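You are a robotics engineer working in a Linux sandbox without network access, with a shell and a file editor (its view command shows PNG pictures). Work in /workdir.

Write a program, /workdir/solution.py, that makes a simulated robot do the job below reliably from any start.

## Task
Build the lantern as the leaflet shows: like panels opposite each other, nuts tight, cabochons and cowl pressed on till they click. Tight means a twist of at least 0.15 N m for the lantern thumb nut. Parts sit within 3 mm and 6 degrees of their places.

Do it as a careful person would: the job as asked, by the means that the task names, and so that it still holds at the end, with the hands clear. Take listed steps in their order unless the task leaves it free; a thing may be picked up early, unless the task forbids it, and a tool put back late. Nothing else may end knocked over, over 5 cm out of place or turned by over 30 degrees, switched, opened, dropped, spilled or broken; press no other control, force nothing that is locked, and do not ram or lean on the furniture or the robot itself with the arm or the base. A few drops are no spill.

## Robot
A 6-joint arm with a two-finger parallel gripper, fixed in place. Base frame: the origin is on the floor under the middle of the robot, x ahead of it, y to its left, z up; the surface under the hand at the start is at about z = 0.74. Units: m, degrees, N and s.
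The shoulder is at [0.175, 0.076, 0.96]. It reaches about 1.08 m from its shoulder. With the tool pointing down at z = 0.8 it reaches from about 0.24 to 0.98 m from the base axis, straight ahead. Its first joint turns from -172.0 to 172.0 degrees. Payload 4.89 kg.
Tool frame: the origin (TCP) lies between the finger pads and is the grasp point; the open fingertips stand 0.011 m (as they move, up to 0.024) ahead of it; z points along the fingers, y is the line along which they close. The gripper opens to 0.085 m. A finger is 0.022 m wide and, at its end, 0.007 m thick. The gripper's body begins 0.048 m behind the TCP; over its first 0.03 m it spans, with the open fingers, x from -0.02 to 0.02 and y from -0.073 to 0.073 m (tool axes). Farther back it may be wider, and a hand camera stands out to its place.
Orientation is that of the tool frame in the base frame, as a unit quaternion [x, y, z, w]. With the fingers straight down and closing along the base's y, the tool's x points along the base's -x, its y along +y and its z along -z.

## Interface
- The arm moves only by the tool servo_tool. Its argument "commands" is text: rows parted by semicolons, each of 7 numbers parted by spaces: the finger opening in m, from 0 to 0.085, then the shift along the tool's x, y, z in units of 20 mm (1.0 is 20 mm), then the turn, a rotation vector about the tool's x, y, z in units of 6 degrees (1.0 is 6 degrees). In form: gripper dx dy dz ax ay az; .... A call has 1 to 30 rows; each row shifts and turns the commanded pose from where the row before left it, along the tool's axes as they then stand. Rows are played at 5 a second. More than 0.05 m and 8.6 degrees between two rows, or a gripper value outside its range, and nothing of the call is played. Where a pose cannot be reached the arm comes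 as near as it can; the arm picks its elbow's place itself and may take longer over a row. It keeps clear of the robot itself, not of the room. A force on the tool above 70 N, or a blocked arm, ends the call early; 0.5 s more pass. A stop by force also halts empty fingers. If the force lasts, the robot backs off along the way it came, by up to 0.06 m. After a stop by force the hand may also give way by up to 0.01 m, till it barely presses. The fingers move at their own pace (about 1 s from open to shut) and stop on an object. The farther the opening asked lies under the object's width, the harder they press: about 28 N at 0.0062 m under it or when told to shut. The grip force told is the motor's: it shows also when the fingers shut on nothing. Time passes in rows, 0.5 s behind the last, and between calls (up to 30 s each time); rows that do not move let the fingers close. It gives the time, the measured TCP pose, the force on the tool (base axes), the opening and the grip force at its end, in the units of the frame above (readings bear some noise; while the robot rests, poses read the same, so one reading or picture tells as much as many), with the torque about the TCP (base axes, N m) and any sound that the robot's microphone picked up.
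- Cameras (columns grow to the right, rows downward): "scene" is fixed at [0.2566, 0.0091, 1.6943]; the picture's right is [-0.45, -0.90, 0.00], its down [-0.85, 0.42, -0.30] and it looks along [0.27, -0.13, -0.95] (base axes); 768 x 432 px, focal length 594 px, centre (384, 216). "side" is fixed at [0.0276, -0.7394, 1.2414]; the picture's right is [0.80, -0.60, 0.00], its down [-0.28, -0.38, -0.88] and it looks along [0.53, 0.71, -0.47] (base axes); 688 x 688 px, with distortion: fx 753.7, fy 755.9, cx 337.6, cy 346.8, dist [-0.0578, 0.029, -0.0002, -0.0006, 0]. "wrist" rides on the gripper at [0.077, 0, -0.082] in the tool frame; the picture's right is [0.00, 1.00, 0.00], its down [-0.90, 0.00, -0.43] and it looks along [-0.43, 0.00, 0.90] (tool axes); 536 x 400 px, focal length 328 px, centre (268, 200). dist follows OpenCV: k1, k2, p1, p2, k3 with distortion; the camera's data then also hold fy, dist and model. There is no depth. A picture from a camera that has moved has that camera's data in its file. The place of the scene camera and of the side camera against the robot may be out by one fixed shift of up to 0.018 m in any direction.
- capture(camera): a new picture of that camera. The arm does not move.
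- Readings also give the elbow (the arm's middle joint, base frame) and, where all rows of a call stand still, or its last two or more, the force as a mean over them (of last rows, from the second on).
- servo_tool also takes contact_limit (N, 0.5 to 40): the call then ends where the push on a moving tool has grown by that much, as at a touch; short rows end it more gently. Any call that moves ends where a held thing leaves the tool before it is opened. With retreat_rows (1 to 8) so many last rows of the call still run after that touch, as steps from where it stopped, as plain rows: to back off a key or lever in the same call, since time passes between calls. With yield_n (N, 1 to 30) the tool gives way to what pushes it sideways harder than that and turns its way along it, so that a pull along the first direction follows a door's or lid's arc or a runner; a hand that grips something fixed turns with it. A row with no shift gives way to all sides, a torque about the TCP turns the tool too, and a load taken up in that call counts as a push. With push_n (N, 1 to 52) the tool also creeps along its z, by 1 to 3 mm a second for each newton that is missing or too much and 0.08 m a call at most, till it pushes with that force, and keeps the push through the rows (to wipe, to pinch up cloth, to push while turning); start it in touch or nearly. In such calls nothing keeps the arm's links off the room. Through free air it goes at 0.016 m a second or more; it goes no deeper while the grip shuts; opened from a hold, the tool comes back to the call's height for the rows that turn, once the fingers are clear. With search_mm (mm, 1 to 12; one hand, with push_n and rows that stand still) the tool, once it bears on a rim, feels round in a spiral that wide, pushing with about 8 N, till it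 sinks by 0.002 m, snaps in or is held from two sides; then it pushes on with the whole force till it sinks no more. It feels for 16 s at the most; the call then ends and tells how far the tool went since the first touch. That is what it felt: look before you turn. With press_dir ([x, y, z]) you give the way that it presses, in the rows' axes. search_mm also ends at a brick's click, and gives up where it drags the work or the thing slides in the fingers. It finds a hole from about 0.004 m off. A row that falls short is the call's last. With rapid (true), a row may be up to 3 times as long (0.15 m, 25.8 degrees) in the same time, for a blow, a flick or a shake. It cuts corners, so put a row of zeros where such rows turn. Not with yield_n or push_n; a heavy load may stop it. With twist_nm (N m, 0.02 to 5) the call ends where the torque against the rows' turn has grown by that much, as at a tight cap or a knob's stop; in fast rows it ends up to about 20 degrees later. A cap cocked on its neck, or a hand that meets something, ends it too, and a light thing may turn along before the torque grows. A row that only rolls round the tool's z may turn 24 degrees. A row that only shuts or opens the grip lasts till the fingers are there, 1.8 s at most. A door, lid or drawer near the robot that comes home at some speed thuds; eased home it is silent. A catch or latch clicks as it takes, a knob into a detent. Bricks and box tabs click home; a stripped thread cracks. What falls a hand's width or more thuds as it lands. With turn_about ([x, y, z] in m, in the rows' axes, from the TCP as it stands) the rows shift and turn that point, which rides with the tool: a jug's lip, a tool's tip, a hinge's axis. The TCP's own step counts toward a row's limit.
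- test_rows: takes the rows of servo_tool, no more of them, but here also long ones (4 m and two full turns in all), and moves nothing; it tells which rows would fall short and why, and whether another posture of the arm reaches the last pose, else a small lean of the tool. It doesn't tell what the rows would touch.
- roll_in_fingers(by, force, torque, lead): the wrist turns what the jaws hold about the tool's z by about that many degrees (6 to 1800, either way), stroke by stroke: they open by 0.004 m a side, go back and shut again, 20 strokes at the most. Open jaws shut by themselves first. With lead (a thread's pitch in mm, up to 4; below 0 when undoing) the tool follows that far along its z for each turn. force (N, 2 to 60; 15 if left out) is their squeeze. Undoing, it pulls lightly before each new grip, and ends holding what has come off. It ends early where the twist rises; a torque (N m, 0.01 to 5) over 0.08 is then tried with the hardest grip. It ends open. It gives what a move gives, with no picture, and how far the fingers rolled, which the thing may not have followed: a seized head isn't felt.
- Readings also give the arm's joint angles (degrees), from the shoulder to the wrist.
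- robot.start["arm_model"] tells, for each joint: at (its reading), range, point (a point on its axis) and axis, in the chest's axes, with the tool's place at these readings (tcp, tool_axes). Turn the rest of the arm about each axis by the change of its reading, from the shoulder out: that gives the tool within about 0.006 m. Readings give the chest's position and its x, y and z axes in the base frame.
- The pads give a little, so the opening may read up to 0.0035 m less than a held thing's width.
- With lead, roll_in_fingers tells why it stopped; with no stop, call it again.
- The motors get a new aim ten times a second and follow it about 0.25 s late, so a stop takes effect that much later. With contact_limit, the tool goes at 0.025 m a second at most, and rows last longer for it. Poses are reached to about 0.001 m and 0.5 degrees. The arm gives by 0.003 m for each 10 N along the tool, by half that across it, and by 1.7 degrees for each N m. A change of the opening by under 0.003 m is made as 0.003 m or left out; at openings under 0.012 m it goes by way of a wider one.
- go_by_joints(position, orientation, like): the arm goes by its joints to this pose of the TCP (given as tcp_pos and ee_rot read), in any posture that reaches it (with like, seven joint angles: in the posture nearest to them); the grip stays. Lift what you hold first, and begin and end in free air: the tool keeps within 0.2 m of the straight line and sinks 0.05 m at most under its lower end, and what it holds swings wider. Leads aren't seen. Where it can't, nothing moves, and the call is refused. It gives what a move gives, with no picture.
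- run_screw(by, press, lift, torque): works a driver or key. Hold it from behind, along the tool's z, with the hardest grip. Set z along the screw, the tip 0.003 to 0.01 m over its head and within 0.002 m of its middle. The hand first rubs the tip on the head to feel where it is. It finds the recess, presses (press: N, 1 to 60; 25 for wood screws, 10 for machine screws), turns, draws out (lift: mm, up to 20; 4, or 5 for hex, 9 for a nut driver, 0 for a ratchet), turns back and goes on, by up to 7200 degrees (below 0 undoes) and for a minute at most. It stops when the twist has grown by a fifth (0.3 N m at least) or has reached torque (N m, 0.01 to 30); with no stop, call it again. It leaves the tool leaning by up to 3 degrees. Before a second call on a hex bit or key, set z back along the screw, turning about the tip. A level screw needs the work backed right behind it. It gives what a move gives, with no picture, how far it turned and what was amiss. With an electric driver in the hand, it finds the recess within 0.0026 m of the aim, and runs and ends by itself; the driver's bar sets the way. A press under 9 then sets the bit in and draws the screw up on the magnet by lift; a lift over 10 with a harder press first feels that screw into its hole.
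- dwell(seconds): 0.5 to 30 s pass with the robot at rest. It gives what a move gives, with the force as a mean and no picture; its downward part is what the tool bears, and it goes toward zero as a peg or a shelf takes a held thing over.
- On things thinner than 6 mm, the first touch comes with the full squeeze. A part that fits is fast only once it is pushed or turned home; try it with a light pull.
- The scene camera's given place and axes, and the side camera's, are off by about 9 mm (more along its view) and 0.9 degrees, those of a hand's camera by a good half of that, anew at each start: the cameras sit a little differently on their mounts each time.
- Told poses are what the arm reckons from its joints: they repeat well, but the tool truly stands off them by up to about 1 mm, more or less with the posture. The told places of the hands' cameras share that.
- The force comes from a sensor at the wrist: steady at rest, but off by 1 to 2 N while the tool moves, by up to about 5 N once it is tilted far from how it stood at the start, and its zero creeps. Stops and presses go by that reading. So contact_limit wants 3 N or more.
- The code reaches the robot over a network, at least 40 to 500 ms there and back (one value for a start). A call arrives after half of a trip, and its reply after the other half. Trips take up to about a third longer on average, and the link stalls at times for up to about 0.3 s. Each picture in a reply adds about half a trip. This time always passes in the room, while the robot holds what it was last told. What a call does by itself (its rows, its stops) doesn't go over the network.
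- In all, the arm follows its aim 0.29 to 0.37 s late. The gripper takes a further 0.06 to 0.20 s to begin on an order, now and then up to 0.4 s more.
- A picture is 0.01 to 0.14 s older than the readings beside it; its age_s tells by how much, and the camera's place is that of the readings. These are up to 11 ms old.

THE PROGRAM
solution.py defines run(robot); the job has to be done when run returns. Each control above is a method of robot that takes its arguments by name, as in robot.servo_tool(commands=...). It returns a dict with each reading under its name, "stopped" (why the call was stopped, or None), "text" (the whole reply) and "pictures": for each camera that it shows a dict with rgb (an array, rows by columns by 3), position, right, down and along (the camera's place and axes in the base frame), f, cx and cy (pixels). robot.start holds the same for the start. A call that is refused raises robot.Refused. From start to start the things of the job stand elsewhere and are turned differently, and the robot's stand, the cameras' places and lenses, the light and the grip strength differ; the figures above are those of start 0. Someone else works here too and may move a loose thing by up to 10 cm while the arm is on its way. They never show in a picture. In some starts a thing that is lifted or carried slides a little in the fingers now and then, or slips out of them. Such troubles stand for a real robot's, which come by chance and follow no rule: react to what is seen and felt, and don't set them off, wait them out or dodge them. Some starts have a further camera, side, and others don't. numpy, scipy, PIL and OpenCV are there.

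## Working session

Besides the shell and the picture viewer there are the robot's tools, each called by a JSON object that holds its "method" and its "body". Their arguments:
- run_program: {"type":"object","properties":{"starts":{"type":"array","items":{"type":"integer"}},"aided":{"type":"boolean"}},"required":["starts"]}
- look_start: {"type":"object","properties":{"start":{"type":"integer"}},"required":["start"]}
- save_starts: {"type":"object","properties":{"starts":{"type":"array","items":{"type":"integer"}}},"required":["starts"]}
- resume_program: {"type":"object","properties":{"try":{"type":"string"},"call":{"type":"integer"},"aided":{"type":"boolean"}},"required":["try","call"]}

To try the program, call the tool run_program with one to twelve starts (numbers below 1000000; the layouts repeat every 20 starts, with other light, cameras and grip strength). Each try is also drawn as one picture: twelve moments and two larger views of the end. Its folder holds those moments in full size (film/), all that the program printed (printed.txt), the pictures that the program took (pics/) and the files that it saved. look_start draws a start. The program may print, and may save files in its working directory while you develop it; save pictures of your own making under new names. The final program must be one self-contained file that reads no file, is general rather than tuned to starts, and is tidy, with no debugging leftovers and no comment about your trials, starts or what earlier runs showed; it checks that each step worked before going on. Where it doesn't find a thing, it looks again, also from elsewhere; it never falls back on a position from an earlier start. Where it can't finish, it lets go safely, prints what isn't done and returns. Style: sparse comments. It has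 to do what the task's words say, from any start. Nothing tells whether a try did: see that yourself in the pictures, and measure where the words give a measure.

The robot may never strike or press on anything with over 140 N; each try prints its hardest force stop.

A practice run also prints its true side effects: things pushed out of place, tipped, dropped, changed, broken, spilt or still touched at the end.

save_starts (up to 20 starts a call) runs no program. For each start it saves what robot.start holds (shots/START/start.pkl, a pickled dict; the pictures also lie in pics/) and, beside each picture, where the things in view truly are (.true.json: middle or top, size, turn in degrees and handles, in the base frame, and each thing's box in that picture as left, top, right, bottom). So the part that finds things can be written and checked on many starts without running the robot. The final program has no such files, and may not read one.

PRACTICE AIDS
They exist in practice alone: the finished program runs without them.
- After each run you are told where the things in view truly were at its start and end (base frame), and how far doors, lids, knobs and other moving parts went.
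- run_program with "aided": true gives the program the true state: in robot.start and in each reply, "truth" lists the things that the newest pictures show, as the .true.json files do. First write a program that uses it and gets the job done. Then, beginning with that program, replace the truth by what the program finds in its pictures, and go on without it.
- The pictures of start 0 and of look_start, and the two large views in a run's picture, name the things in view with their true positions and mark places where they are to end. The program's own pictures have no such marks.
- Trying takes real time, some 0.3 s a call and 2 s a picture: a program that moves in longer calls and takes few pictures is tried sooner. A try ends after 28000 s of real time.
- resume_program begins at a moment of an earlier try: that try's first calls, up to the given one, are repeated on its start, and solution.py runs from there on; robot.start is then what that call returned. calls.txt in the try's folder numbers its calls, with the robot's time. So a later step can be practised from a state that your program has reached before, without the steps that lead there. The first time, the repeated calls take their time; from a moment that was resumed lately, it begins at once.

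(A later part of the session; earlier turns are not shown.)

{"method": "run_program", "body": {"starts": [21,7,8,9,10,11,12,13,15,19], "aided": true}}

```text
start 21: the program ran to its end; ended at 537 s after 389 calls; force stops 0; side effects: none; picture: runs/009_start21/film.png
truly, at the start (base frame, m): lantern base middle [0.586, -0.227, 0.796], turned 65.0 degrees; grooved post middle [0.66, 0.095, 0.788], turned -95.0 degrees; grooved post middle [0.655, 0.041, 0.788], turned -95.0 degrees; grooved post middle [0.65, -0.013, 0.788], turned -95.0 degrees; grooved post middle [0.645, -0.067, 0.788], turned -95.0 degrees; brass lantern panel middle [0.508, 0.084, 0.785], turned -95.0 degrees; brass lantern panel middle [0.568, -0.036, 0.785], turned -95.0 degrees; copper lantern panel middle [0.498, -0.03, 0.785], turned -95.0 degrees; copper lantern panel middle [0.578, 0.078, 0.785], turned -95.0 degrees; candle cup middle [0.598, -0.534, 0.754], turned -88.0 degrees; tea light middle [0.676, -0.531, 0.762], turned -88.0 degrees; lantern roof middle [0.639, -0.406, 0.765], turned -88.0 degrees; lantern thumb nut middle [0.528, -0.362, 0.761], turned -88.0 degrees; resin cabochon middle [0.499, -0.457, 0.762], turned -176.0 degrees; lantern thumb nut middle [0.53, -0.416, 0.761], turned -88.0 degrees; resin cabochon middle [0.471, -0.403, 0.762], turned -29.0 degrees
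truly, at the end (base frame, m): lantern base middle [0.586, -0.227, 0.796], turned 65.0 degrees; grooved post middle [0.66, 0.095, 0.788], turned -95.0 degrees; grooved post middle [0.655, 0.041, 0.788], turned -95.0 degrees; grooved post middle [0.65, -0.013, 0.788], turned -95.0 degrees; grooved post middle [0.645, -0.067, 0.788], turned -95.0 degrees; brass lantern panel middle [0.508, 0.084, 0.785], turned -95.0 degrees; brass lantern panel middle [0.567, -0.036, 0.785], turned -95.0 degrees; copper lantern panel middle [0.498, -0.03, 0.785], turned -95.0 degrees; copper lantern panel middle [0.577, 0.078, 0.785], turned -95.0 degrees; candle cup middle [0.598, -0.534, 0.754], turned -88.0 degrees; tea light middle [0.676, -0.532, 0.762], turned -88.0 degrees; lantern roof middle [0.639, -0.406, 0.765], turned -88.0 degrees; lantern thumb nut middle [0.528, -0.362, 0.761], turned -88.0 degrees; resin cabochon middle [0.499, -0.457, 0.762], turned -176.0 degrees; lantern thumb nut middle [0.53, -0.416, 0.761], turned -88.0 degrees; resin cabochon middle [0.471, -0.403, 0.762], turned -29.0 degrees

start 7: the program ran to its end; ended at 506 s after 391 calls; force stops 0; side effects: none; picture: runs/009_start7/film.png
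truly, at the start (base frame, m): lantern base middle [0.667, -0.206, 0.796], turned -176.0 degrees; grooved post middle [0.737, 0.087, 0.788], turned -99.0 degrees; grooved post middle [0.728, 0.033, 0.788], turned -99.0 degrees; grooved post middle [0.719, -0.02, 0.788], turned -99.0 degrees; grooved post middle [0.71, -0.073, 0.788], turned -99.0 degrees; brass lantern panel middle [0.585, 0.087, 0.785], turned -99.0 degrees; brass lantern panel middle [0.635, -0.037, 0.785], turned -99.0 degrees; copper lantern panel middle [0.566, -0.025, 0.785], turned -99.0 degrees; copper lantern panel middle [0.654, 0.076, 0.785], turned -99.0 degrees; candle cup middle [0.692, -0.538, 0.754], turned -90.0 degrees; tea light middle [0.774, -0.569, 0.762], turned -35.0 degrees; lantern roof middle [0.738, -0.392, 0.765], turned 109.0 degrees; lantern thumb nut middle [0.628, -0.364, 0.761], turned -90.0 degrees; resin cabochon middle [0.562, -0.415, 0.762], turned -90.0 degrees; lantern thumb nut middle [0.633, -0.406, 0.761], turned 46.0 degrees; resin cabochon middle [0.562, -0.462, 0.762], turned -90.0 degrees
truly, at the end (base frame, m): lantern base middle [0.667, -0.206, 0.796], turned -176.0 degrees; grooved post middle [0.737, 0.087, 0.788], turned -99.0 degrees; grooved post middle [0.728, 0.033, 0.788], turned -99.0 degrees; grooved post middle [0.719, -0.02, 0.788], turned -99.0 degrees; grooved post middle [0.71, -0.073, 0.788], turned -99.0 degrees; brass lantern panel middle [0.585, 0.088, 0.785], turned -99.0 degrees; brass lantern panel middle [0.635, -0.036, 0.785], turned -99.0 degrees; copper lantern panel middle [0.566, -0.025, 0.785], turned -99.0 degrees; copper lantern panel middle [0.654, 0.076, 0.785], turned -99.0 degrees; candle cup middle [0.692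, -0.538, 0.754], turned -90.0 degrees; tea light middle [0.772, -0.566, 0.762], turned -35.0 degrees; lantern roof middle [0.738, -0.392, 0.765], turned 108.0 degrees; lantern thumb nut middle [0.628, -0.358, 0.761], turned -90.0 degrees; resin cabochon middle [0.562, -0.415, 0.762], turned -90.0 degrees; lantern thumb nut middle [0.633, -0.408, 0.761], turned 47.0 degrees; resin cabochon middle [0.562, -0.462, 0.762], turned -90.0 degrees
   STOP stopped in row 7: the force on the tool changed by
END lantern thumb nut [0.628, -0.364, 0.761] [0.628, -0.358, 0.761] -90.0 0

start 8: the program ran to its end; ended at 540 s after 391 calls; force stops 0; side effects: none; picture: runs/009_start8/film.png
truly, at the start (base frame, m): lantern base middle [0.704, -0.262, 0.796], turned -119.0 degrees; grooved post middle [0.745, 0.04, 0.788], turned -96.0 degrees; grooved post middle [0.739, -0.014, 0.788], turned -96.0 degrees; grooved post middle [0.733, -0.067, 0.788], turned -96.0 degrees; grooved post middle [0.727, -0.121, 0.788], turned -96.0 degrees; brass lantern panel middle [0.593, 0.033, 0.785], turned -96.0 degrees; brass lantern panel middle [0.65, -0.088, 0.785], turned -96.0 degrees; copper lantern panel middle [0.58, -0.081, 0.785], turned -96.0 degrees; copper lantern panel middle [0.663, 0.025, 0.785], turned -96.0 degrees; candle cup middle [0.691, -0.586, 0.754], turned -89.0 degrees; tea light middle [0.769, -0.585, 0.762], turned -89.0 degrees; lantern roof middle [0.735, -0.46, 0.765], turned -89.0 degrees; lantern thumb nut middle [0.624, -0.413, 0.761], turned -89.0 degrees; resin cabochon middle [0.583, -0.484, 0.762], turned -11.0 degrees; lantern thumb nut middle [0.625, -0.467, 0.761], turned -89.0 degrees; resin cabochon middle [0.572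, -0.526, 0.762], turned 71.0 degrees
truly, at the end (base frame, m): lantern base middle [0.704, -0.262, 0.796], turned -119.0 degrees; grooved post middle [0.745, 0.04, 0.788], turned -96.0 degrees; grooved post middle [0.739, -0.013, 0.788], turned -96.0 degrees; grooved post middle [0.732, -0.067, 0.788], turned -96.0 degrees; grooved post middle [0.727, -0.121, 0.788], turned -96.0 degrees; brass lantern panel middle [0.593, 0.033, 0.785], turned -96.0 degrees; brass lantern panel middle [0.649, -0.088, 0.785], turned -96.0 degrees; copper lantern panel middle [0.58, -0.081, 0.785], turned -96.0 degrees; copper lantern panel middle [0.662, 0.025, 0.785], turned -96.0 degrees; candle cup middle [0.691, -0.586, 0.754], turned -89.0 degrees; tea light middle [0.768, -0.583, 0.762], turned -89.0 degrees; lantern roof middle [0.735, -0.46, 0.765], turned -89.0 degrees; lantern thumb nut middle [0.625, -0.415, 0.761], turned -89.0 degrees; resin cabochon middle [0.583, -0.484, 0.762], turned -11.0 degrees; lantern thumb nut middle [0.625, -0.469, 0.761], turned -89.0 degrees; resin cabochon middle [0.572, -0.526, 0.762], turned 71.0 degrees
   STOP stopped in row 7: the force on the tool changed by

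start 9: the program ran to its end; ended at 619 s after 388 calls; force stops 0; side effects: none; picture: runs/009_start9/film.png
truly, at the start (base frame, m): lantern base middle [0.543, -0.075, 0.796], turned -111.0 degrees; grooved post middle [0.579, 0.243, 0.788], turned -97.0 degrees; grooved post middle [0.572, 0.19, 0.788], turned -97.0 degrees; grooved post middle [0.565, 0.136, 0.788], turned -97.0 degrees; grooved post middle [0.559, 0.083, 0.788], turned -97.0 degrees; brass lantern panel middle [0.427, 0.238, 0.785], turned -97.0 degrees; brass lantern panel middle [0.483, 0.116, 0.785], turned -97.0 degrees; copper lantern panel middle [0.413, 0.125, 0.785], turned -97.0 degrees; copper lantern panel middle [0.496, 0.229, 0.785], turned -97.0 degrees; candle cup middle [0.542, -0.383, 0.754], turned -87.0 degrees; tea light middle [0.611, -0.364, 0.762], turned -32.0 degrees; lantern roof middle [0.583, -0.255, 0.765], turned -87.0 degrees; lantern thumb nut middle [0.472, -0.197, 0.761], turned -151.0 degrees; resin cabochon middle [0.441, -0.336, 0.762], turned 81.0 degrees; lantern thumb nut middle [0.473, -0.266, 0.761], turned -87.0 degrees; resin cabochon middle [0.409, -0.313, 0.762], turned -87.0 degrees
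truly, at the end (base frame, m): lantern base middle [0.543, -0.075, 0.796], turned -111.0 degrees; grooved post middle [0.578, 0.244, 0.788], turned -97.0 degrees; grooved post middle [0.572, 0.19, 0.788], turned -97.0 degrees; grooved post middle [0.565, 0.137, 0.788], turned -97.0 degrees; grooved post middle [0.559, 0.083, 0.788], turned -97.0 degrees; brass lantern panel middle [0.426, 0.238, 0.785], turned -97.0 degrees; brass lantern panel middle [0.482, 0.116, 0.785], turned -97.0 degrees; copper lantern panel middle [0.412, 0.125, 0.785], turned -97.0 degrees; copper lantern panel middle [0.496, 0.229, 0.785], turned -97.0 degrees; candle cup middle [0.542, -0.383, 0.754], turned -87.0 degrees; tea light middle [0.612, -0.363, 0.762], turned -33.0 degrees; lantern roof middle [0.583, -0.255, 0.765], turned -87.0 degrees; lantern thumb nut middle [0.472, -0.198, 0.761], turned -152.0 degrees; resin cabochon middle [0.441, -0.336, 0.762], turned 81.0 degrees; lantern thumb nut middle [0.474, -0.266, 0.761], turned -87.0 degrees; resin cabochon middle [0.409, -0.313, 0.762], turned -87.0 degrees
SLIP post0 74.7 [[-1, -1, 34, -97.0, 0, 0.0159], [-1, 0, 35, -97.0, 0, 0.0159], [-1, 0, 36, -97.0, 0, 0.0159], [-1, 0, 35, -97.0, 0, 0.0159]] 40.6
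SLIP post2 134.2 [[0, -1, 35, -97.0, 0, 0.0159], [0, 0, 33, -97.0, 0, 0.0159], [0, 0, 35, -97.0, 0, 0.0159], [-1, 0, 34, -97.0, 0, 0.0159]] 41.1
   STOP stopped in row 3: the held thing left the tool; th
   heard 432.3 thud
   STOP stopped in row 3: the force on the tool changed by
SLIP post13 457.8 [[1, 0, 34, -97.0, 0, 0.0159], [1, -1, 42, -97.0, 0, 0.0159], [1, 0, 42, -97.0, 0, 0.0159], [1, -1, 42, -97.0, 0, 0.0159]] 41.1
   STOP stopped in row 8: the force on the tool changed by

start 10: the program ran to its end; ended at 435 s after 347 calls; force stops 0; side effects: none; picture: runs/009_start10/film.png
truly, at the start (base frame, m): lantern base middle [0.588, -0.176, 0.796], turned -142.0 degrees; grooved post middle [0.604, 0.146, 0.788], turned -95.0 degrees; grooved post middle [0.599, 0.093, 0.788], turned -95.0 degrees; grooved post middle [0.594, 0.039, 0.788], turned -95.0 degrees; grooved post middle [0.589, -0.015, 0.788], turned -95.0 degrees; brass lantern panel middle [0.453, 0.136, 0.785], turned -95.0 degrees; brass lantern panel middle [0.512, 0.016, 0.785], turned -95.0 degrees; copper lantern panel middle [0.443, 0.023, 0.785], turned -95.0 degrees; copper lantern panel middle [0.523, 0.13, 0.785], turned -95.0 degrees; candle cup middle [0.542, -0.488, 0.754], turned -90.0 degrees; tea light middle [0.62, -0.461, 0.762], turned -27.0 degrees; lantern roof middle [0.588, -0.362, 0.765], turned -90.0 degrees; lantern thumb nut middle [0.478, -0.314, 0.761], turned -90.0 degrees; resin cabochon middle [0.444, -0.438, 0.762], turned 103.0 degrees; lantern thumb nut middle [0.488, -0.378, 0.761], turned -72.0 degrees; resin cabochon middle [0.412, -0.412, 0.762], turned -90.0 degrees
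truly, at the end (base frame, m): lantern base middle [0.588, -0.176, 0.796], turned -142.0 degrees; grooved post middle [0.604, 0.146, 0.788], turned -95.0 degrees; grooved post middle [0.599, 0.092, 0.788], turned -95.0 degrees; grooved post middle [0.594, 0.039, 0.788], turned -95.0 degrees; grooved post middle [0.589, -0.016, 0.788], turned -95.0 degrees; brass lantern panel middle [0.452, 0.136, 0.785], turned -95.0 degrees; brass lantern panel middle [0.512, 0.016, 0.785], turned -95.0 degrees; copper lantern panel middle [0.442, 0.023, 0.785], turned -95.0 degrees; copper lantern panel middle [0.522, 0.13, 0.785], turned -95.0 degrees; candle cup middle [0.542, -0.488, 0.754], turned -90.0 degrees; tea light middle [0.595, -0.492, 0.762], turned -27.0 degrees; lantern roof middle [0.588, -0.362, 0.765], turned -90.0 degrees; lantern thumb nut middle [0.478, -0.314, 0.761], turned -90.0 degrees; resin cabochon middle [0.444, -0.438, 0.762], turned 103.0 degrees; lantern thumb nut middle [0.488, -0.378, 0.761], turned -72.0 degrees; resin cabochon middle [0.412, -0.412, 0.762], turned -90.0 degrees
OUT light16 434.6 [[30, 25, 16, -27.0, 0, 0.022], [31, 25, 198, -27.0, 0, 0.022], [316, -5, 198, -27.0, 0, 0.022], [30, 25, 198, -27.0, 0, 0.022]]

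start 11: the program ran to its end; ended at 531 s after 389 calls; force stops 0; side effects: none; picture: runs/009_start11/film.png
truly, at the start (base frame, m): lantern base middle [0.538, -0.128, 0.796], turned -109.0 degrees; grooved post middle [0.556, 0.196, 0.788], turned -90.0 degrees; grooved post middle [0.556, 0.142, 0.788], turned -90.0 degrees; grooved post middle [0.556, 0.088, 0.788], turned -90.0 degrees; grooved post middle [0.556, 0.034, 0.788], turned -90.0 degrees; brass lantern panel middle [0.406, 0.172, 0.785], turned -90.0 degrees; brass lantern panel middle [0.476, 0.058, 0.785], turned -90.0 degrees; copper lantern panel middle [0.406, 0.058, 0.785], turned -90.0 degrees; copper lantern panel middle [0.476, 0.172, 0.785], turned -90.0 degrees; candle cup middle [0.495, -0.44, 0.754], turned -94.0 degrees; tea light middle [0.573, -0.445, 0.762], turned -94.0 degrees; lantern roof middle [0.54, -0.296, 0.765], turned -85.0 degrees; lantern thumb nut middle [0.443, -0.262, 0.761], turned -94.0 degrees; resin cabochon middle [0.4, -0.302, 0.762], turned -18.0 degrees; lantern thumb nut middle [0.439, -0.316, 0.761], turned -94.0 degrees; resin cabochon middle [0.37, -0.355, 0.762], turned -94.0 degrees
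truly, at the end (base frame, m): lantern base middle [0.538, -0.128, 0.796], turned -109.0 degrees; grooved post middle [0.556, 0.196, 0.788], turned -90.0 degrees; grooved post middle [0.556, 0.143, 0.788], turned -90.0 degrees; grooved post middle [0.556, 0.088, 0.788], turned -90.0 degrees; grooved post middle [0.556, 0.034, 0.788], turned -90.0 degrees; brass lantern panel middle [0.406, 0.172, 0.785], turned -90.0 degrees; brass lantern panel middle [0.476, 0.058, 0.785], turned -90.0 degrees; copper lantern panel middle [0.406, 0.058, 0.785], turned -90.0 degrees; copper lantern panel middle [0.476, 0.172, 0.785], turned -90.0 degrees; candle cup middle [0.495, -0.44, 0.754], turned -94.0 degrees; tea light middle [0.573, -0.445, 0.762], turned -94.0 degrees; lantern roof middle [0.54, -0.296, 0.765], turned -85.0 degrees; lantern thumb nut middle [0.442, -0.262, 0.761], turned -94.0 degrees; resin cabochon middle [0.4, -0.302, 0.762], turned -18.0 degrees; lantern thumb nut middle [0.44, -0.316, 0.761], turned -94.0 degrees; resin cabochon middle [0.37, -0.355, 0.762], turned -94.0 degrees

start 12: the program ran to its end; ended at 692 s after 389 calls; force stops 0; side effects: none; picture: runs/009_start12/film.png
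truly, at the start (base frame, m): lantern base middle [0.465, -0.107, 0.796], turned -84.0 degrees; grooved post middle [0.528, 0.184, 0.788], turned -96.0 degrees; grooved post middle [0.522, 0.13, 0.788], turned -96.0 degrees; grooved post middle [0.517, 0.076, 0.788], turned -96.0 degrees; grooved post middle [0.511, 0.023, 0.788], turned -96.0 degrees; brass lantern panel middle [0.376, 0.175, 0.785], turned -96.0 degrees; brass lantern panel middle [0.435, 0.054, 0.785], turned -96.0 degrees; copper lantern panel middle [0.365, 0.061, 0.785], turned -96.0 degrees; copper lantern panel middle [0.446, 0.168, 0.785], turned -96.0 degrees; candle cup middle [0.492, -0.438, 0.754], turned -90.0 degrees; tea light middle [0.57, -0.438, 0.762], turned -90.0 degrees; lantern roof middle [0.535, -0.287, 0.765], turned 39.0 degrees; lantern thumb nut middle [0.428, -0.264, 0.761], turned -90.0 degrees; resin cabochon middle [0.366, -0.302, 0.762], turned -10.0 degrees; lantern thumb nut middle [0.428, -0.318, 0.761], turned -90.0 degrees; resin cabochon middle [0.362, -0.362, 0.762], turned -90.0 degrees
truly, at the end (base frame, m): lantern base middle [0.465, -0.107, 0.796], turned -84.0 degrees; grooved post middle [0.528, 0.184, 0.788], turned -96.0 degrees; grooved post middle [0.522, 0.129, 0.788], turned -96.0 degrees; grooved post middle [0.517, 0.076, 0.788], turned -96.0 degrees; grooved post middle [0.511, 0.022, 0.788], turned -96.0 degrees; brass lantern panel middle [0.375, 0.175, 0.785], turned -96.0 degrees; brass lantern panel middle [0.433, 0.055, 0.785], turned -96.0 degrees; copper lantern panel middle [0.364, 0.062, 0.785], turned -96.0 degrees; copper lantern panel middle [0.445, 0.168, 0.785], turned -96.0 degrees; candle cup middle [0.492, -0.438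, 0.754], turned -90.0 degrees; tea light middle [0.569, -0.438, 0.762], turned -90.0 degrees; lantern roof middle [0.535, -0.287, 0.765], turned 39.0 degrees; lantern thumb nut middle [0.428, -0.265, 0.761], turned -100.0 degrees; resin cabochon middle [0.366, -0.302, 0.762], turned -10.0 degrees; lantern thumb nut middle [0.428, -0.319, 0.761], turned -90.0 degrees; resin cabochon middle [0.362, -0.362, 0.762], turned -90.0 degrees
SLIP post7 311.9 [[0, 0, 35, -96.0, 0, 0.016], [1, -1, 54, -96.0, 1, 0.016], [0, 0, 54, -96.0, 1, 0.016], [1, -1, 54, -96.0, 1, 0.016]] 32.6
   STOP stopped in row 5: the force on the tool changed by
SLIP post11 443.9 [[0, 0, 35, -96.0, 0, 0.016], [0, 0, 50, -96.0, 1, 0.016], [0, 0, 50, -96.0, 1, 0.016], [1, 0, 50, -96.0, 1, 0.016]] 33.0
   STOP stopped in row 6: the force on the tool changed by
SLIP nut18 681.4 [[0, 0, 18, -90.0, 0, 0.024], [0, 0, 22, -90.0, 0, 0.024], [0, -2, 22, -90.0, 0, 0.024], [0, -1, 22, -90.0, 0, 0.024]] 33.0
   STOP stopped in row 8: the force on the tool changed by

start 13: the program ran to its end; ended at 494 s after 389 calls; force stops 0; side effects: none; picture: runs/009_start13/film.png
truly, at the start (base frame, m): lantern base middle [0.627, -0.269, 0.796], turned -39.0 degrees; grooved post middle [0.651, 0.045, 0.788], turned -95.0 degrees; grooved post middle [0.646, -0.009, 0.788], turned -95.0 degrees; grooved post middle [0.642, -0.063, 0.788], turned -95.0 degrees; grooved post middle [0.637, -0.117, 0.788], turned -95.0 degrees; brass lantern panel middle [0.5, 0.034, 0.785], turned -95.0 degrees; brass lantern panel middle [0.559, -0.085, 0.785], turned -95.0 degrees; copper lantern panel middle [0.49, -0.079, 0.785], turned -95.0 degrees; copper lantern panel middle [0.57, 0.028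, 0.785], turned -95.0 degrees; candle cup middle [0.592, -0.595, 0.754], turned -89.0 degrees; tea light middle [0.67, -0.593, 0.762], turned -89.0 degrees; lantern roof middle [0.636, -0.468, 0.765], turned -89.0 degrees; lantern thumb nut middle [0.543, -0.417, 0.761], turned 173.0 degrees; resin cabochon middle [0.46, -0.474, 0.762], turned -89.0 degrees; lantern thumb nut middle [0.514, -0.464, 0.761], turned 54.0 degrees; resin cabochon middle [0.482, -0.508, 0.762], turned -32.0 degrees
truly, at the end (base frame, m): lantern base middle [0.627, -0.269, 0.796], turned -39.0 degrees; grooved post middle [0.651, 0.045, 0.788], turned -95.0 degrees; grooved post middle [0.646, -0.009, 0.788], turned -95.0 degrees; grooved post middle [0.642, -0.063, 0.788], turned -95.0 degrees; grooved post middle [0.637, -0.117, 0.788], turned -95.0 degrees; brass lantern panel middle [0.5, 0.035, 0.785], turned -95.0 degrees; brass lantern panel middle [0.559, -0.085, 0.785], turned -95.0 degrees; copper lantern panel middle [0.489, -0.079, 0.785], turned -95.0 degrees; copper lantern panel middle [0.569, 0.028, 0.785], turned -95.0 degrees; candle cup middle [0.592, -0.595, 0.754], turned -89.0 degrees; tea light middle [0.67, -0.593, 0.762], turned -89.0 degrees; lantern roof middle [0.636, -0.468, 0.765], turned -89.0 degrees; lantern thumb nut middle [0.543, -0.417, 0.761], turned 173.0 degrees; resin cabochon middle [0.46, -0.474, 0.762], turned -89.0 degrees; lantern thumb nut middle [0.514, -0.464, 0.761], turned 55.0 degrees; resin cabochon middle [0.482, -0.508, 0.762], turned -32.0 degrees

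start 15: the program ran to its end; ended at 495 s after 372 calls; force stops 0; side effects: none; picture: runs/009_start15/film.png
truly, at the start (base frame, m): lantern base middle [0.567, -0.223, 0.796], turned 1.0 degrees; grooved post middle [0.606, 0.096, 0.788], turned -90.0 degrees; grooved post middle [0.606, 0.042, 0.788], turned -90.0 degrees; grooved post middle [0.606, -0.012, 0.788], turned -90.0 degrees; grooved post middle [0.606, -0.066, 0.788], turned -90.0 degrees; brass lantern panel middle [0.456, 0.072, 0.785], turned -90.0 degrees; brass lantern panel middle [0.526, -0.042, 0.785], turned -90.0 degrees; copper lantern panel middle [0.456, -0.042, 0.785], turned -90.0 degrees; copper lantern panel middle [0.526, 0.072, 0.785], turned -90.0 degrees; candle cup middle [0.543, -0.525, 0.754], turned -87.0 degrees; tea light middle [0.624, -0.494, 0.762], turned 145.0 degrees; lantern roof middle [0.583, -0.397, 0.765], turned -87.0 degrees; lantern thumb nut middle [0.486, -0.111, 0.75], turned 74.0 degrees; resin cabochon middle [0.407, -0.409, 0.762], turned -87.0 degrees; lantern thumb nut middle [0.473, -0.408, 0.761], turned -87.0 degrees; resin cabochon middle [0.433, -0.455, 0.762], turned 168.0 degrees
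truly, at the end (base frame, m): lantern base middle [0.567, -0.223, 0.796], turned 1.0 degrees; grooved post middle [0.606, 0.097, 0.788], turned -90.0 degrees; grooved post middle [0.605, 0.043, 0.788], turned -90.0 degrees; grooved post middle [0.606, -0.011, 0.788], turned -90.0 degrees; grooved post middle [0.606, -0.066, 0.788], turned -90.0 degrees; brass lantern panel middle [0.456, 0.072, 0.785], turned -90.0 degrees; brass lantern panel middle [0.526, -0.042, 0.785], turned -90.0 degrees; copper lantern panel middle [0.456, -0.042, 0.785], turned -90.0 degrees; copper lantern panel middle [0.526, 0.072, 0.785], turned -90.0 degrees; candle cup middle [0.543, -0.525, 0.754], turned -87.0 degrees; tea light middle [0.624, -0.494, 0.762], turned 145.0 degrees; lantern roof middle [0.583, -0.397, 0.765], turned -87.0 degrees; lantern thumb nut middle [0.486, -0.111, 0.75], turned 75.0 degrees; resin cabochon middle [0.407, -0.409, 0.762], turned -87.0 degrees; lantern thumb nut middle [0.492, -0.384, 0.761], turned -85.0 degrees; resin cabochon middle [0.433, -0.455, 0.762], turned 168.0 degrees
MOVED nut18 469.5 [0.473, -0.408, 0.761] [0.491, -0.384, 0.761] -86.0 0
END lantern thumb nut [0.486, -0.111, 0.75] [0.486, -0.111, 0.75] 75.0 44
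END lantern thumb nut [0.473, -0.408, 0.761] [0.492, -0.384, 0.761] -85.0 0

start 19: the program ran to its end; ended at 515 s after 389 calls; force stops 0; side effects: none; picture: runs/009_start19/film.png
truly, at the start (base frame, m): lantern base middle [0.512, -0.159, 0.796], turned -19.0 degrees; grooved post middle [0.608, 0.134, 0.788], turned -96.0 degrees; grooved post middle [0.602, 0.081, 0.788], turned -96.0 degrees; grooved post middle [0.596, 0.027, 0.788], turned -96.0 degrees; grooved post middle [0.59, -0.027, 0.788], turned -96.0 degrees; brass lantern panel middle [0.456, 0.127, 0.785], turned -96.0 degrees; brass lantern panel middle [0.513, 0.006, 0.785], turned -96.0 degrees; copper lantern panel middle [0.444, 0.014, 0.785], turned -96.0 degrees; copper lantern panel middle [0.526, 0.119, 0.785], turned -96.0 degrees; candle cup middle [0.539, -0.481, 0.754], turned -91.0 degrees; tea light middle [0.604, -0.483, 0.762], turned -79.0 degrees; lantern roof middle [0.587, -0.356, 0.765], turned -91.0 degrees; lantern thumb nut middle [0.478, -0.306, 0.761], turned -91.0 degrees; resin cabochon middle [0.401, -0.343, 0.762], turned 151.0 degrees; lantern thumb nut middle [0.46, -0.354, 0.761], turned 84.0 degrees; resin cabochon middle [0.41, -0.402, 0.762], turned -91.0 degrees
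truly, at the end (base frame, m): lantern base middle [0.512, -0.159, 0.796], turned -19.0 degrees; grooved post middle [0.608, 0.134, 0.788], turned -96.0 degrees; grooved post middle [0.602, 0.08, 0.788], turned -96.0 degrees; grooved post middle [0.596, 0.027, 0.788], turned -96.0 degrees; grooved post middle [0.59, -0.027, 0.788], turned -96.0 degrees; brass lantern panel middle [0.456, 0.127, 0.785], turned -96.0 degrees; brass lantern panel middle [0.513, 0.006, 0.785], turned -96.0 degrees; copper lantern panel middle [0.443, 0.014, 0.785], turned -96.0 degrees; copper lantern panel middle [0.525, 0.119, 0.785], turned -96.0 degrees; candle cup middle [0.539, -0.481, 0.754], turned -91.0 degrees; tea light middle [0.605, -0.483, 0.762], turned -78.0 degrees; lantern roof middle [0.587, -0.356, 0.765], turned -91.0 degrees; lantern thumb nut middle [0.479, -0.307, 0.761], turned -92.0 degrees; resin cabochon middle [0.401, -0.343, 0.762], turned 151.0 degrees; lantern thumb nut middle [0.461, -0.355, 0.761], turned 84.0 degrees; resin cabochon middle [0.41, -0.402, 0.762], turned -91.0 degrees
SLIP post1 86.2 [[-1, -1, 35, -96.0, 0, 0.016], [0, -1, 34, -96.0, 0, 0.016], [1, -1, 35, -96.0, 0, 0.016], [-1, -1, 34, -96.0, 0, 0.016]] 39.2
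SLIP light16 455.2 [[-1, 1, 18, -78.0, 0, 0.0372], [-1, 0, 18, -78.0, 0, 0.0372], [-1, -1, 17, -78.0, 0, 0.0372], [0, 0, 17, -78.0, 0, 0.0372]] 39.1
```

```bash
cd /workdir; ls; ls w runs; cat w/xlib.py; cat solution.py | head -150
```

```text
pics
runs
shots
solution.py
start0
w
runs:
002_start0
003_start0
004_start0
005_start0
006_start0
007_start0
008_start1
008_start2
008_start3
008_start4
008_start5
008_start6
009_start10
009_start11
009_start12
009_start13
009_start15
009_start19
009_start21
009_start7
009_start8
009_start9

w:
a.png
b.png
g1.py
geo.py
m0.png
m1.png
m2.png
m3.png
mm.py
mont.py
par0.pkl
xlib.py
import time, pickle
import numpy as np, cv2
from scipy.spatial.transform import Rotation as Rot
np.set_printoptions(precision=4,suppress=True,linewidth=200)
CAM=np.array([0.077,0,-0.082])
def down(yaw): return Rot.from_euler('z',yaw,degrees=True)*Rot.from_quat([0,1,0,0])
class X:
    def __init__(s,robot):
        s.robot=robot; s.r=robot.start; s.g=robot.start['width'] if robot.start['grasp_force']<5 else max(0,robot.start['width']-0.008); s.g=min(s.g,.085); s.log=[]; s.cp=s.p; s.cR=s.R
    @property
    def p(s): return np.array(s.r['tcp_pos'])
    @property
    def R(s): return Rot.from_quat(s.r['ee_rot'])
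    def show(s,tag=''):
        r=s.r
        print(tag,'t',r['t'],np.round((s.R*down(0).inv()).as_euler('zyx',degrees=True),2),'F',r['ft_force'],r['ft_torque'],'w',r['width'],r['grasp_force'],(r['stopped'] or '')[:90],[l for l in r['text'].split('\n') if l.split(':')[0] not in ('mean force','t','tcp_pos','ee_rot','ft_force','ft_torque','width','grasp_force','joint angles','elbow','chest position','chest axes',"joints allow a turn about the tool's z of") and l!=r['stopped']] or '')
    def move(s,p,R=None,step=0.04,still=0,quiet=False,**kw):
        p=np.array(p,float); p0=s.cp; R0=s.cR; R=R0 if R is None else R
        rv=(R0.inv()*R).as_rotvec(degrees=True)
        n=max(1,int(np.ceil(max(np.linalg.norm(p-p0)/step,np.linalg.norm(rv)/8))))
        rows=[]
        for i in range(n):
            Ri=R0*Rot.from_rotvec(rv*i/n,degrees=True)
            d=Ri.inv().apply((p-p0)/n)/0.02
            rows.append(' '.join(f'{x:.5f}' for x in [s.g,*d,*(rv/n/6)]))
        rows+=[f'{s.g} 0 0 0 0 0 0']*still
        for k in range(0,len(rows),30):
            s.r=s.robot.servo_tool(commands=';'.join(rows[k:k+30]),**kw)
            if s.r['stopped']: break
        s.cp=p; s.cR=R
        if s.r['stopped']: d=(p-p0)/np.linalg.norm(p-p0+1e-9); s.cp=p0+d*((s.p-p0)@d)
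        if 'push_n' in kw: s.cp=s.p
        elif not s.r['stopped'] and 'contact_limit' not in kw: s.cp=s.cp+0.3*(s.p-s.cp)
        if not quiet: s.show(f'mv {p} err {np.round((s.p-p)*1000,1)}')
    def grip(s,g,n=2):
        s.g=g; s.r=s.robot.servo_tool(commands=';'.join([f'{g} 0 0 0 0 0 0']*n)); s.show('grip')
    def travel(s,p,R,z=0.93):
        p=np.array(p,float)
        if s.p[2]<z-0.005: s.move([*s.cp[:2],z],quiet=True)
        s.move([*p[:2],max(z,p[2])],R,quiet=p[2]<z,still=2)
        if p[2]<z: s.move(p,R,still=2)
    def cap(s,tag,cam='wrist'):
        c=s.robot.capture(camera=cam); pic=c['pictures'][cam]
        s.log.append(dict(tag=tag,pic=pic,p=s.p,q=s.r['ee_rot'],w=s.r['width'],truth=c.get('truth')))
        s.truth=c.get('truth'); return c
    def look(s,tag,pt,dist,yaw,tilt,roll=0):
        R=down(yaw)*Rot.from_euler('yx',[tilt,roll],degrees=True)
        cam=np.array(pt)-dist*R.apply([-0.43,0,0.903])
        s.travel(cam-R.apply(CAM),R); return s.cap(tag)
    def save(s): pickle.dump(s.log,open('log.pkl','wb'))

def tip(w): return 0.011+np.sqrt(0.0575**2-(0.037-(0.085-w)/2)**2)-0.044
def pick(x,name,xy,ztip,w,yaw=0,extra=0.012):
    print('==',name)
    x.g=w+extra; z=ztip+tip(w)
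    x.travel([*xy,z+0.03],down(yaw)); x.move([*xy,z],contact_limit=8); x.cap(name+'_pre')
    x.grip(max(0,w-0.008)); x.cap(name+'_grip')
    x.move([*xy,z+0.02],step=0.005); x.move([*xy,0.97]); x.cap(name+'_up'); x.cap(name+'_side','side')
    return z
def release(x,name,w,extra=0.008):
    x.grip(w+extra); x.move([*x.cp[:2],x.cp[2]+0.03],step=0.01,quiet=True); x.move([*x.cp[:2],0.93],quiet=True); c=x.cap(name+'_done'); x.cap(name+'_doneS','side')
    print([(t['name'][-9:],t['centre'],t['yaw'],t['tilt'],t['foot_top_z']) for t in c['truth'] if abs(t['centre'][0]-.49)<.07 and abs(t['centre'][1]+.145)<.07 and (name[:3] in t['name'] or 'base' in t['name'])])
B=np.array([0.4904,-0.1452])
import time, pickle
import numpy as np, cv2
from scipy.spatial.transform import Rotation as Rot
np.set_printoptions(precision=4,suppress=True,linewidth=200)
CAM=np.array([0.077,0,-0.082])
def down(yaw): return Rot.from_euler('z',yaw,degrees=True)*Rot.from_quat([0,1,0,0])
class X:
    def __init__(s,robot):
        s.robot=robot; s.r=robot.start; s.g=robot.start['width'] if robot.start['grasp_force']<5 else max(0,robot.start['width']-0.008); s.g=min(s.g,.085); s.log=[]; s.cp=s.p; s.cR=s.R
    @property
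    def p(s): return np.array(s.r['tcp_pos'])
    @property
    def R(s): return Rot.from_quat(s.r['ee_rot'])
    def show(s,tag=''):
        r=s.r
        print(tag,'t',r['t'],np.round((s.R*down(0).inv()).as_euler('zyx',degrees=True),2),'F',r['ft_force'],r['ft_torque'],'w',r['width'],r['grasp_force'],(r['stopped'] or '')[:90],[l for l in r['text'].split('\n') if l.split(':')[0] not in ('mean force','t','tcp_pos','ee_rot','ft_force','ft_torque','width','grasp_force','joint angles','elbow','chest position','chest axes',"joints allow a turn about the tool's z of") and l!=r['stopped']] or '')
    def move(s,p,R=None,step=0.04,still=0,quiet=False,**kw):
        p=np.array(p,float); p0=s.cp; R0=s.cR; R=R0 if R is None else R
        rv=(R0.inv()*R).as_rotvec(degrees=True)
        n=max(1,int(np.ceil(max(np.linalg.norm(p-p0)/step,np.linalg.norm(rv)/8))))
        rows=[]
        for i in range(n):
            Ri=R0*Rot.from_rotvec(rv*i/n,degrees=True)
            d=Ri.inv().apply((p-p0)/n)/0.02
            rows.append(' '.join(f'{x:.5f}' for x in [s.g,*d,*(rv/n/6)]))
        rows+=[f'{s.g} 0 0 0 0 0 0']*still
        for k in range(0,len(rows),30):
            s.r=s.robot.servo_tool(commands=';'.join(rows[k:k+30]),**kw)
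            if s.r['stopped']: break
        s.cp=p; s.cR=R
        if s.r['stopped']: d=(p-p0)/np.linalg.norm(p-p0+1e-9); s.cp=p0+d*((s.p-p0)@d)
        if 'push_n' in kw: s.cp=s.p
        elif not s.r['stopped'] and 'contact_limit' not in kw: s.cp=s.cp+0.3*(s.p-s.cp)
        if not quiet: s.show(f'mv {p} err {np.round((s.p-p)*1000,1)}')
    def grip(s,g,n=2):
        s.g=g; s.r=s.robot.servo_tool(commands=';'.join([f'{g} 0 0 0 0 0 0']*n)); s.show('grip')
    def travel(s,p,R,z=0.93):
        p=np.array(p,float)
        if s.p[2]<z-0.005: s.move([*s.cp[:2],z],quiet=True)
        s.move([*p[:2],max(z,p[2])],R,quiet=p[2]<z,still=2)
        if p[2]<z: s.move(p,R,still=2)
    def cap(s,tag,cam='wrist'):
        c=s.robot.capture(camera=cam); pic=c['pictures'][cam]
        s.log.append(dict(tag=tag,pic=pic,p=s.p,q=s.r['ee_rot'],w=s.r['width'],truth=c.get('truth')))
        s.truth=c.get('truth'); return c
    def look(s,tag,pt,dist,yaw,tilt,roll=0):
        R=down(yaw)*Rot.from_euler('yx',[tilt,roll],degrees=True)
        cam=np.array(pt)-dist*R.apply([-0.43,0,0.903])
        s.travel(cam-R.apply(CAM),R); return s.cap(tag)
    def save(s): pickle.dump(s.log,open('log.pkl','wb'))

def tip(w): return 0.011+np.sqrt(0.0575**2-(0.037-(0.085-w)/2)**2)-0.044
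def pick(x,name,xy,ztip,w,yaw=0,extra=0.012):
    print('==',name)
    x.g=w+extra; z=ztip+tip(w)
    x.travel([*xy,z+0.03],down(yaw)); x.move([*xy,z],contact_limit=8); x.cap(name+'_pre')
    x.grip(max(0,w-0.008)); x.cap(name+'_grip')
    x.move([*xy,z+0.02],step=0.005); x.move([*xy,0.97]); x.cap(name+'_up'); x.cap(name+'_side','side')
    return z
def release(x,name,w,extra=0.008):
    x.grip(w+extra); x.move([*x.cp[:2],x.cp[2]+0.03],step=0.01,quiet=True); x.move([*x.cp[:2],0.93],quiet=True); c=x.cap(name+'_done'); x.cap(name+'_doneS','side')
    print([(t['name'][-9:],t['centre'],t['yaw'],t['tilt'],t['foot_top_z']) for t in c['truth'] if abs(t['centre'][0]-.49)<.07 and abs(t['centre'][1]+.145)<.07 and (name[:3] in t['name'] or 'base' in t['name'])])
B=np.array([0.4904,-0.1452])
def run(robot):
    x=X(robot); x.show=lambda tag='': (print('   STOP',x.r['stopped'][:50]) if x.r['stopped'] else None) or (print('   heard',x.r['t'],x.r['heard']) if x.r.get('heard') else None)
    x.cR=down(0)
    for k,y in enumerate((-0.45,-0.15,0.15)):
        x.travel([0.47,y,1.08],down(0),z=1.05); x.cap(f'svA{k}')
    for k,y in enumerate((0.15,-0.15,-0.45)):
        x.travel([0.64,y,1.08],down(0)*Rot.from_euler('y',25,degrees=True),z=1.05); x.cap(f'svB{k}')
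    T0=robot.start['truth']; b=np.array(T0[0]['centre'])
    for k,(yaw,tilt,roll,d) in enumerate(((0,0,0,.30),(0,25,0,.25),(-90,0,0,.25),(90,10,0,.25),(0,-15,0,.28))):
        x.look(f'cal{k}',[b[0],b[1],0.78],d,yaw,tilt,roll)
    G={'cup':(.044,.0085),'light':(.038,.014),'post':(.016,.034),'panel':(.0012,.033),'roof':(.042,.016),'nut':(.024,.0125),'cabochon':(.016,.0135)}
    def near(t): 
        c=[u for u in x.truth if u['name']==t['name']]
        return min(c,key=lambda u:np.linalg.norm(np.subtract(u['centre'],t['centre']))) if c else None
    def rel(t):
        c=[u for u in x.truth if u['name']==t['name']]
        if not c: return None
        u=min(c,key=lambda u:np.linalg.norm(u['centre']-x.p)); return [*np.round(x.R.inv().apply(u['centre']-x.p)*1000).astype(int).tolist(),u['yaw'],u['tilt'],x.r['width']]
    order=[t for t in T0 if 'post' in t['name']]*4+[t for t in T0 if 'light' in t['name'] or 'nut' in t['name']]
    for i,t in enumerate(order):
        k=t['name'].split()[-1]; w,dep=G[k]; tag=f'{k}{i}'
        if t['tilt']>10: continue
        yaw=(t['yaw']+90+45)%90-45 if k in('post','panel') else 0
        if k in('panel','light','cabochon','post'): yaw+=90
        x.cap('x','scene') if 0 else 0; x.g=w+0.014; z=t['foot_top_z'][1]-dep+tip(w)
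        x.travel([*t['centre'][:2],z+0.06],down(yaw),z=0.92); x.cap(tag+'_hover'); u=near(t)
        if u and np.linalg.norm(np.subtract(u['centre'],t['centre']))>.003:
            print('MOVED',tag,x.r['t'],t['centre'],u['centre'],u['yaw'],u['tilt']); t=u;  z=t['foot_top_z'][1]-dep+tip(w); x.travel([*t['centre'][:2],z+0.06],down(yaw),z=0.92)
        xy=t['centre'][:2]
        x.move([*xy,z+0.03]); x.move([*xy,z],contact_limit=8); pass
        x.grip(max(0,w-0.016)); x.cap(tag+'_grip'); r=[rel(t)]
        x.move([*xy,z+0.02],step=0.005); x.move([*xy,0.96]); x.cap(tag+'_up'); r+=[rel(t)]
        x.travel([*b[:2],0.96],down(yaw),z=0.96); x.cap(tag+'_over'); r+=[rel(t)]
        x.travel([*xy,0.96],down(yaw),z=0.96); x.cap(tag+'_back'); r+=[rel(t)]
        bad=any(q is None or max(abs(np.subtract(q[:3],r[0][:3])))>1 or abs(q[4])>2 for q in r[1:]) if r[0] else False
        if bad and x.r['grasp_force']<3: print('OUT',tag,x.r['t'],r); x.cap(tag+'_scene','scene'); x.save(); return
        if bad: print('SLIP',tag,x.r['t'],r,x.r['grasp_force'])
        x.move([*xy,z+0.03]); x.move([*xy,z-0.002],step=0.004,contact_limit=5) if 0 else x.move([*xy,z+0.0005],step=0.004,contact_limit=8)
        x.grip(w+0.012); x.move([*xy,z+0.04],step=0.01)
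    x.cap('end','scene')
    for t in T0:
        u=near(t)
        if u and (np.linalg.norm(np.subtract(u['centre'],t['centre']))>.004 or u['tilt']>5): print('END',t['name'],t['centre'],u['centre'],u['yaw'],u['tilt'])
    x.save()
```

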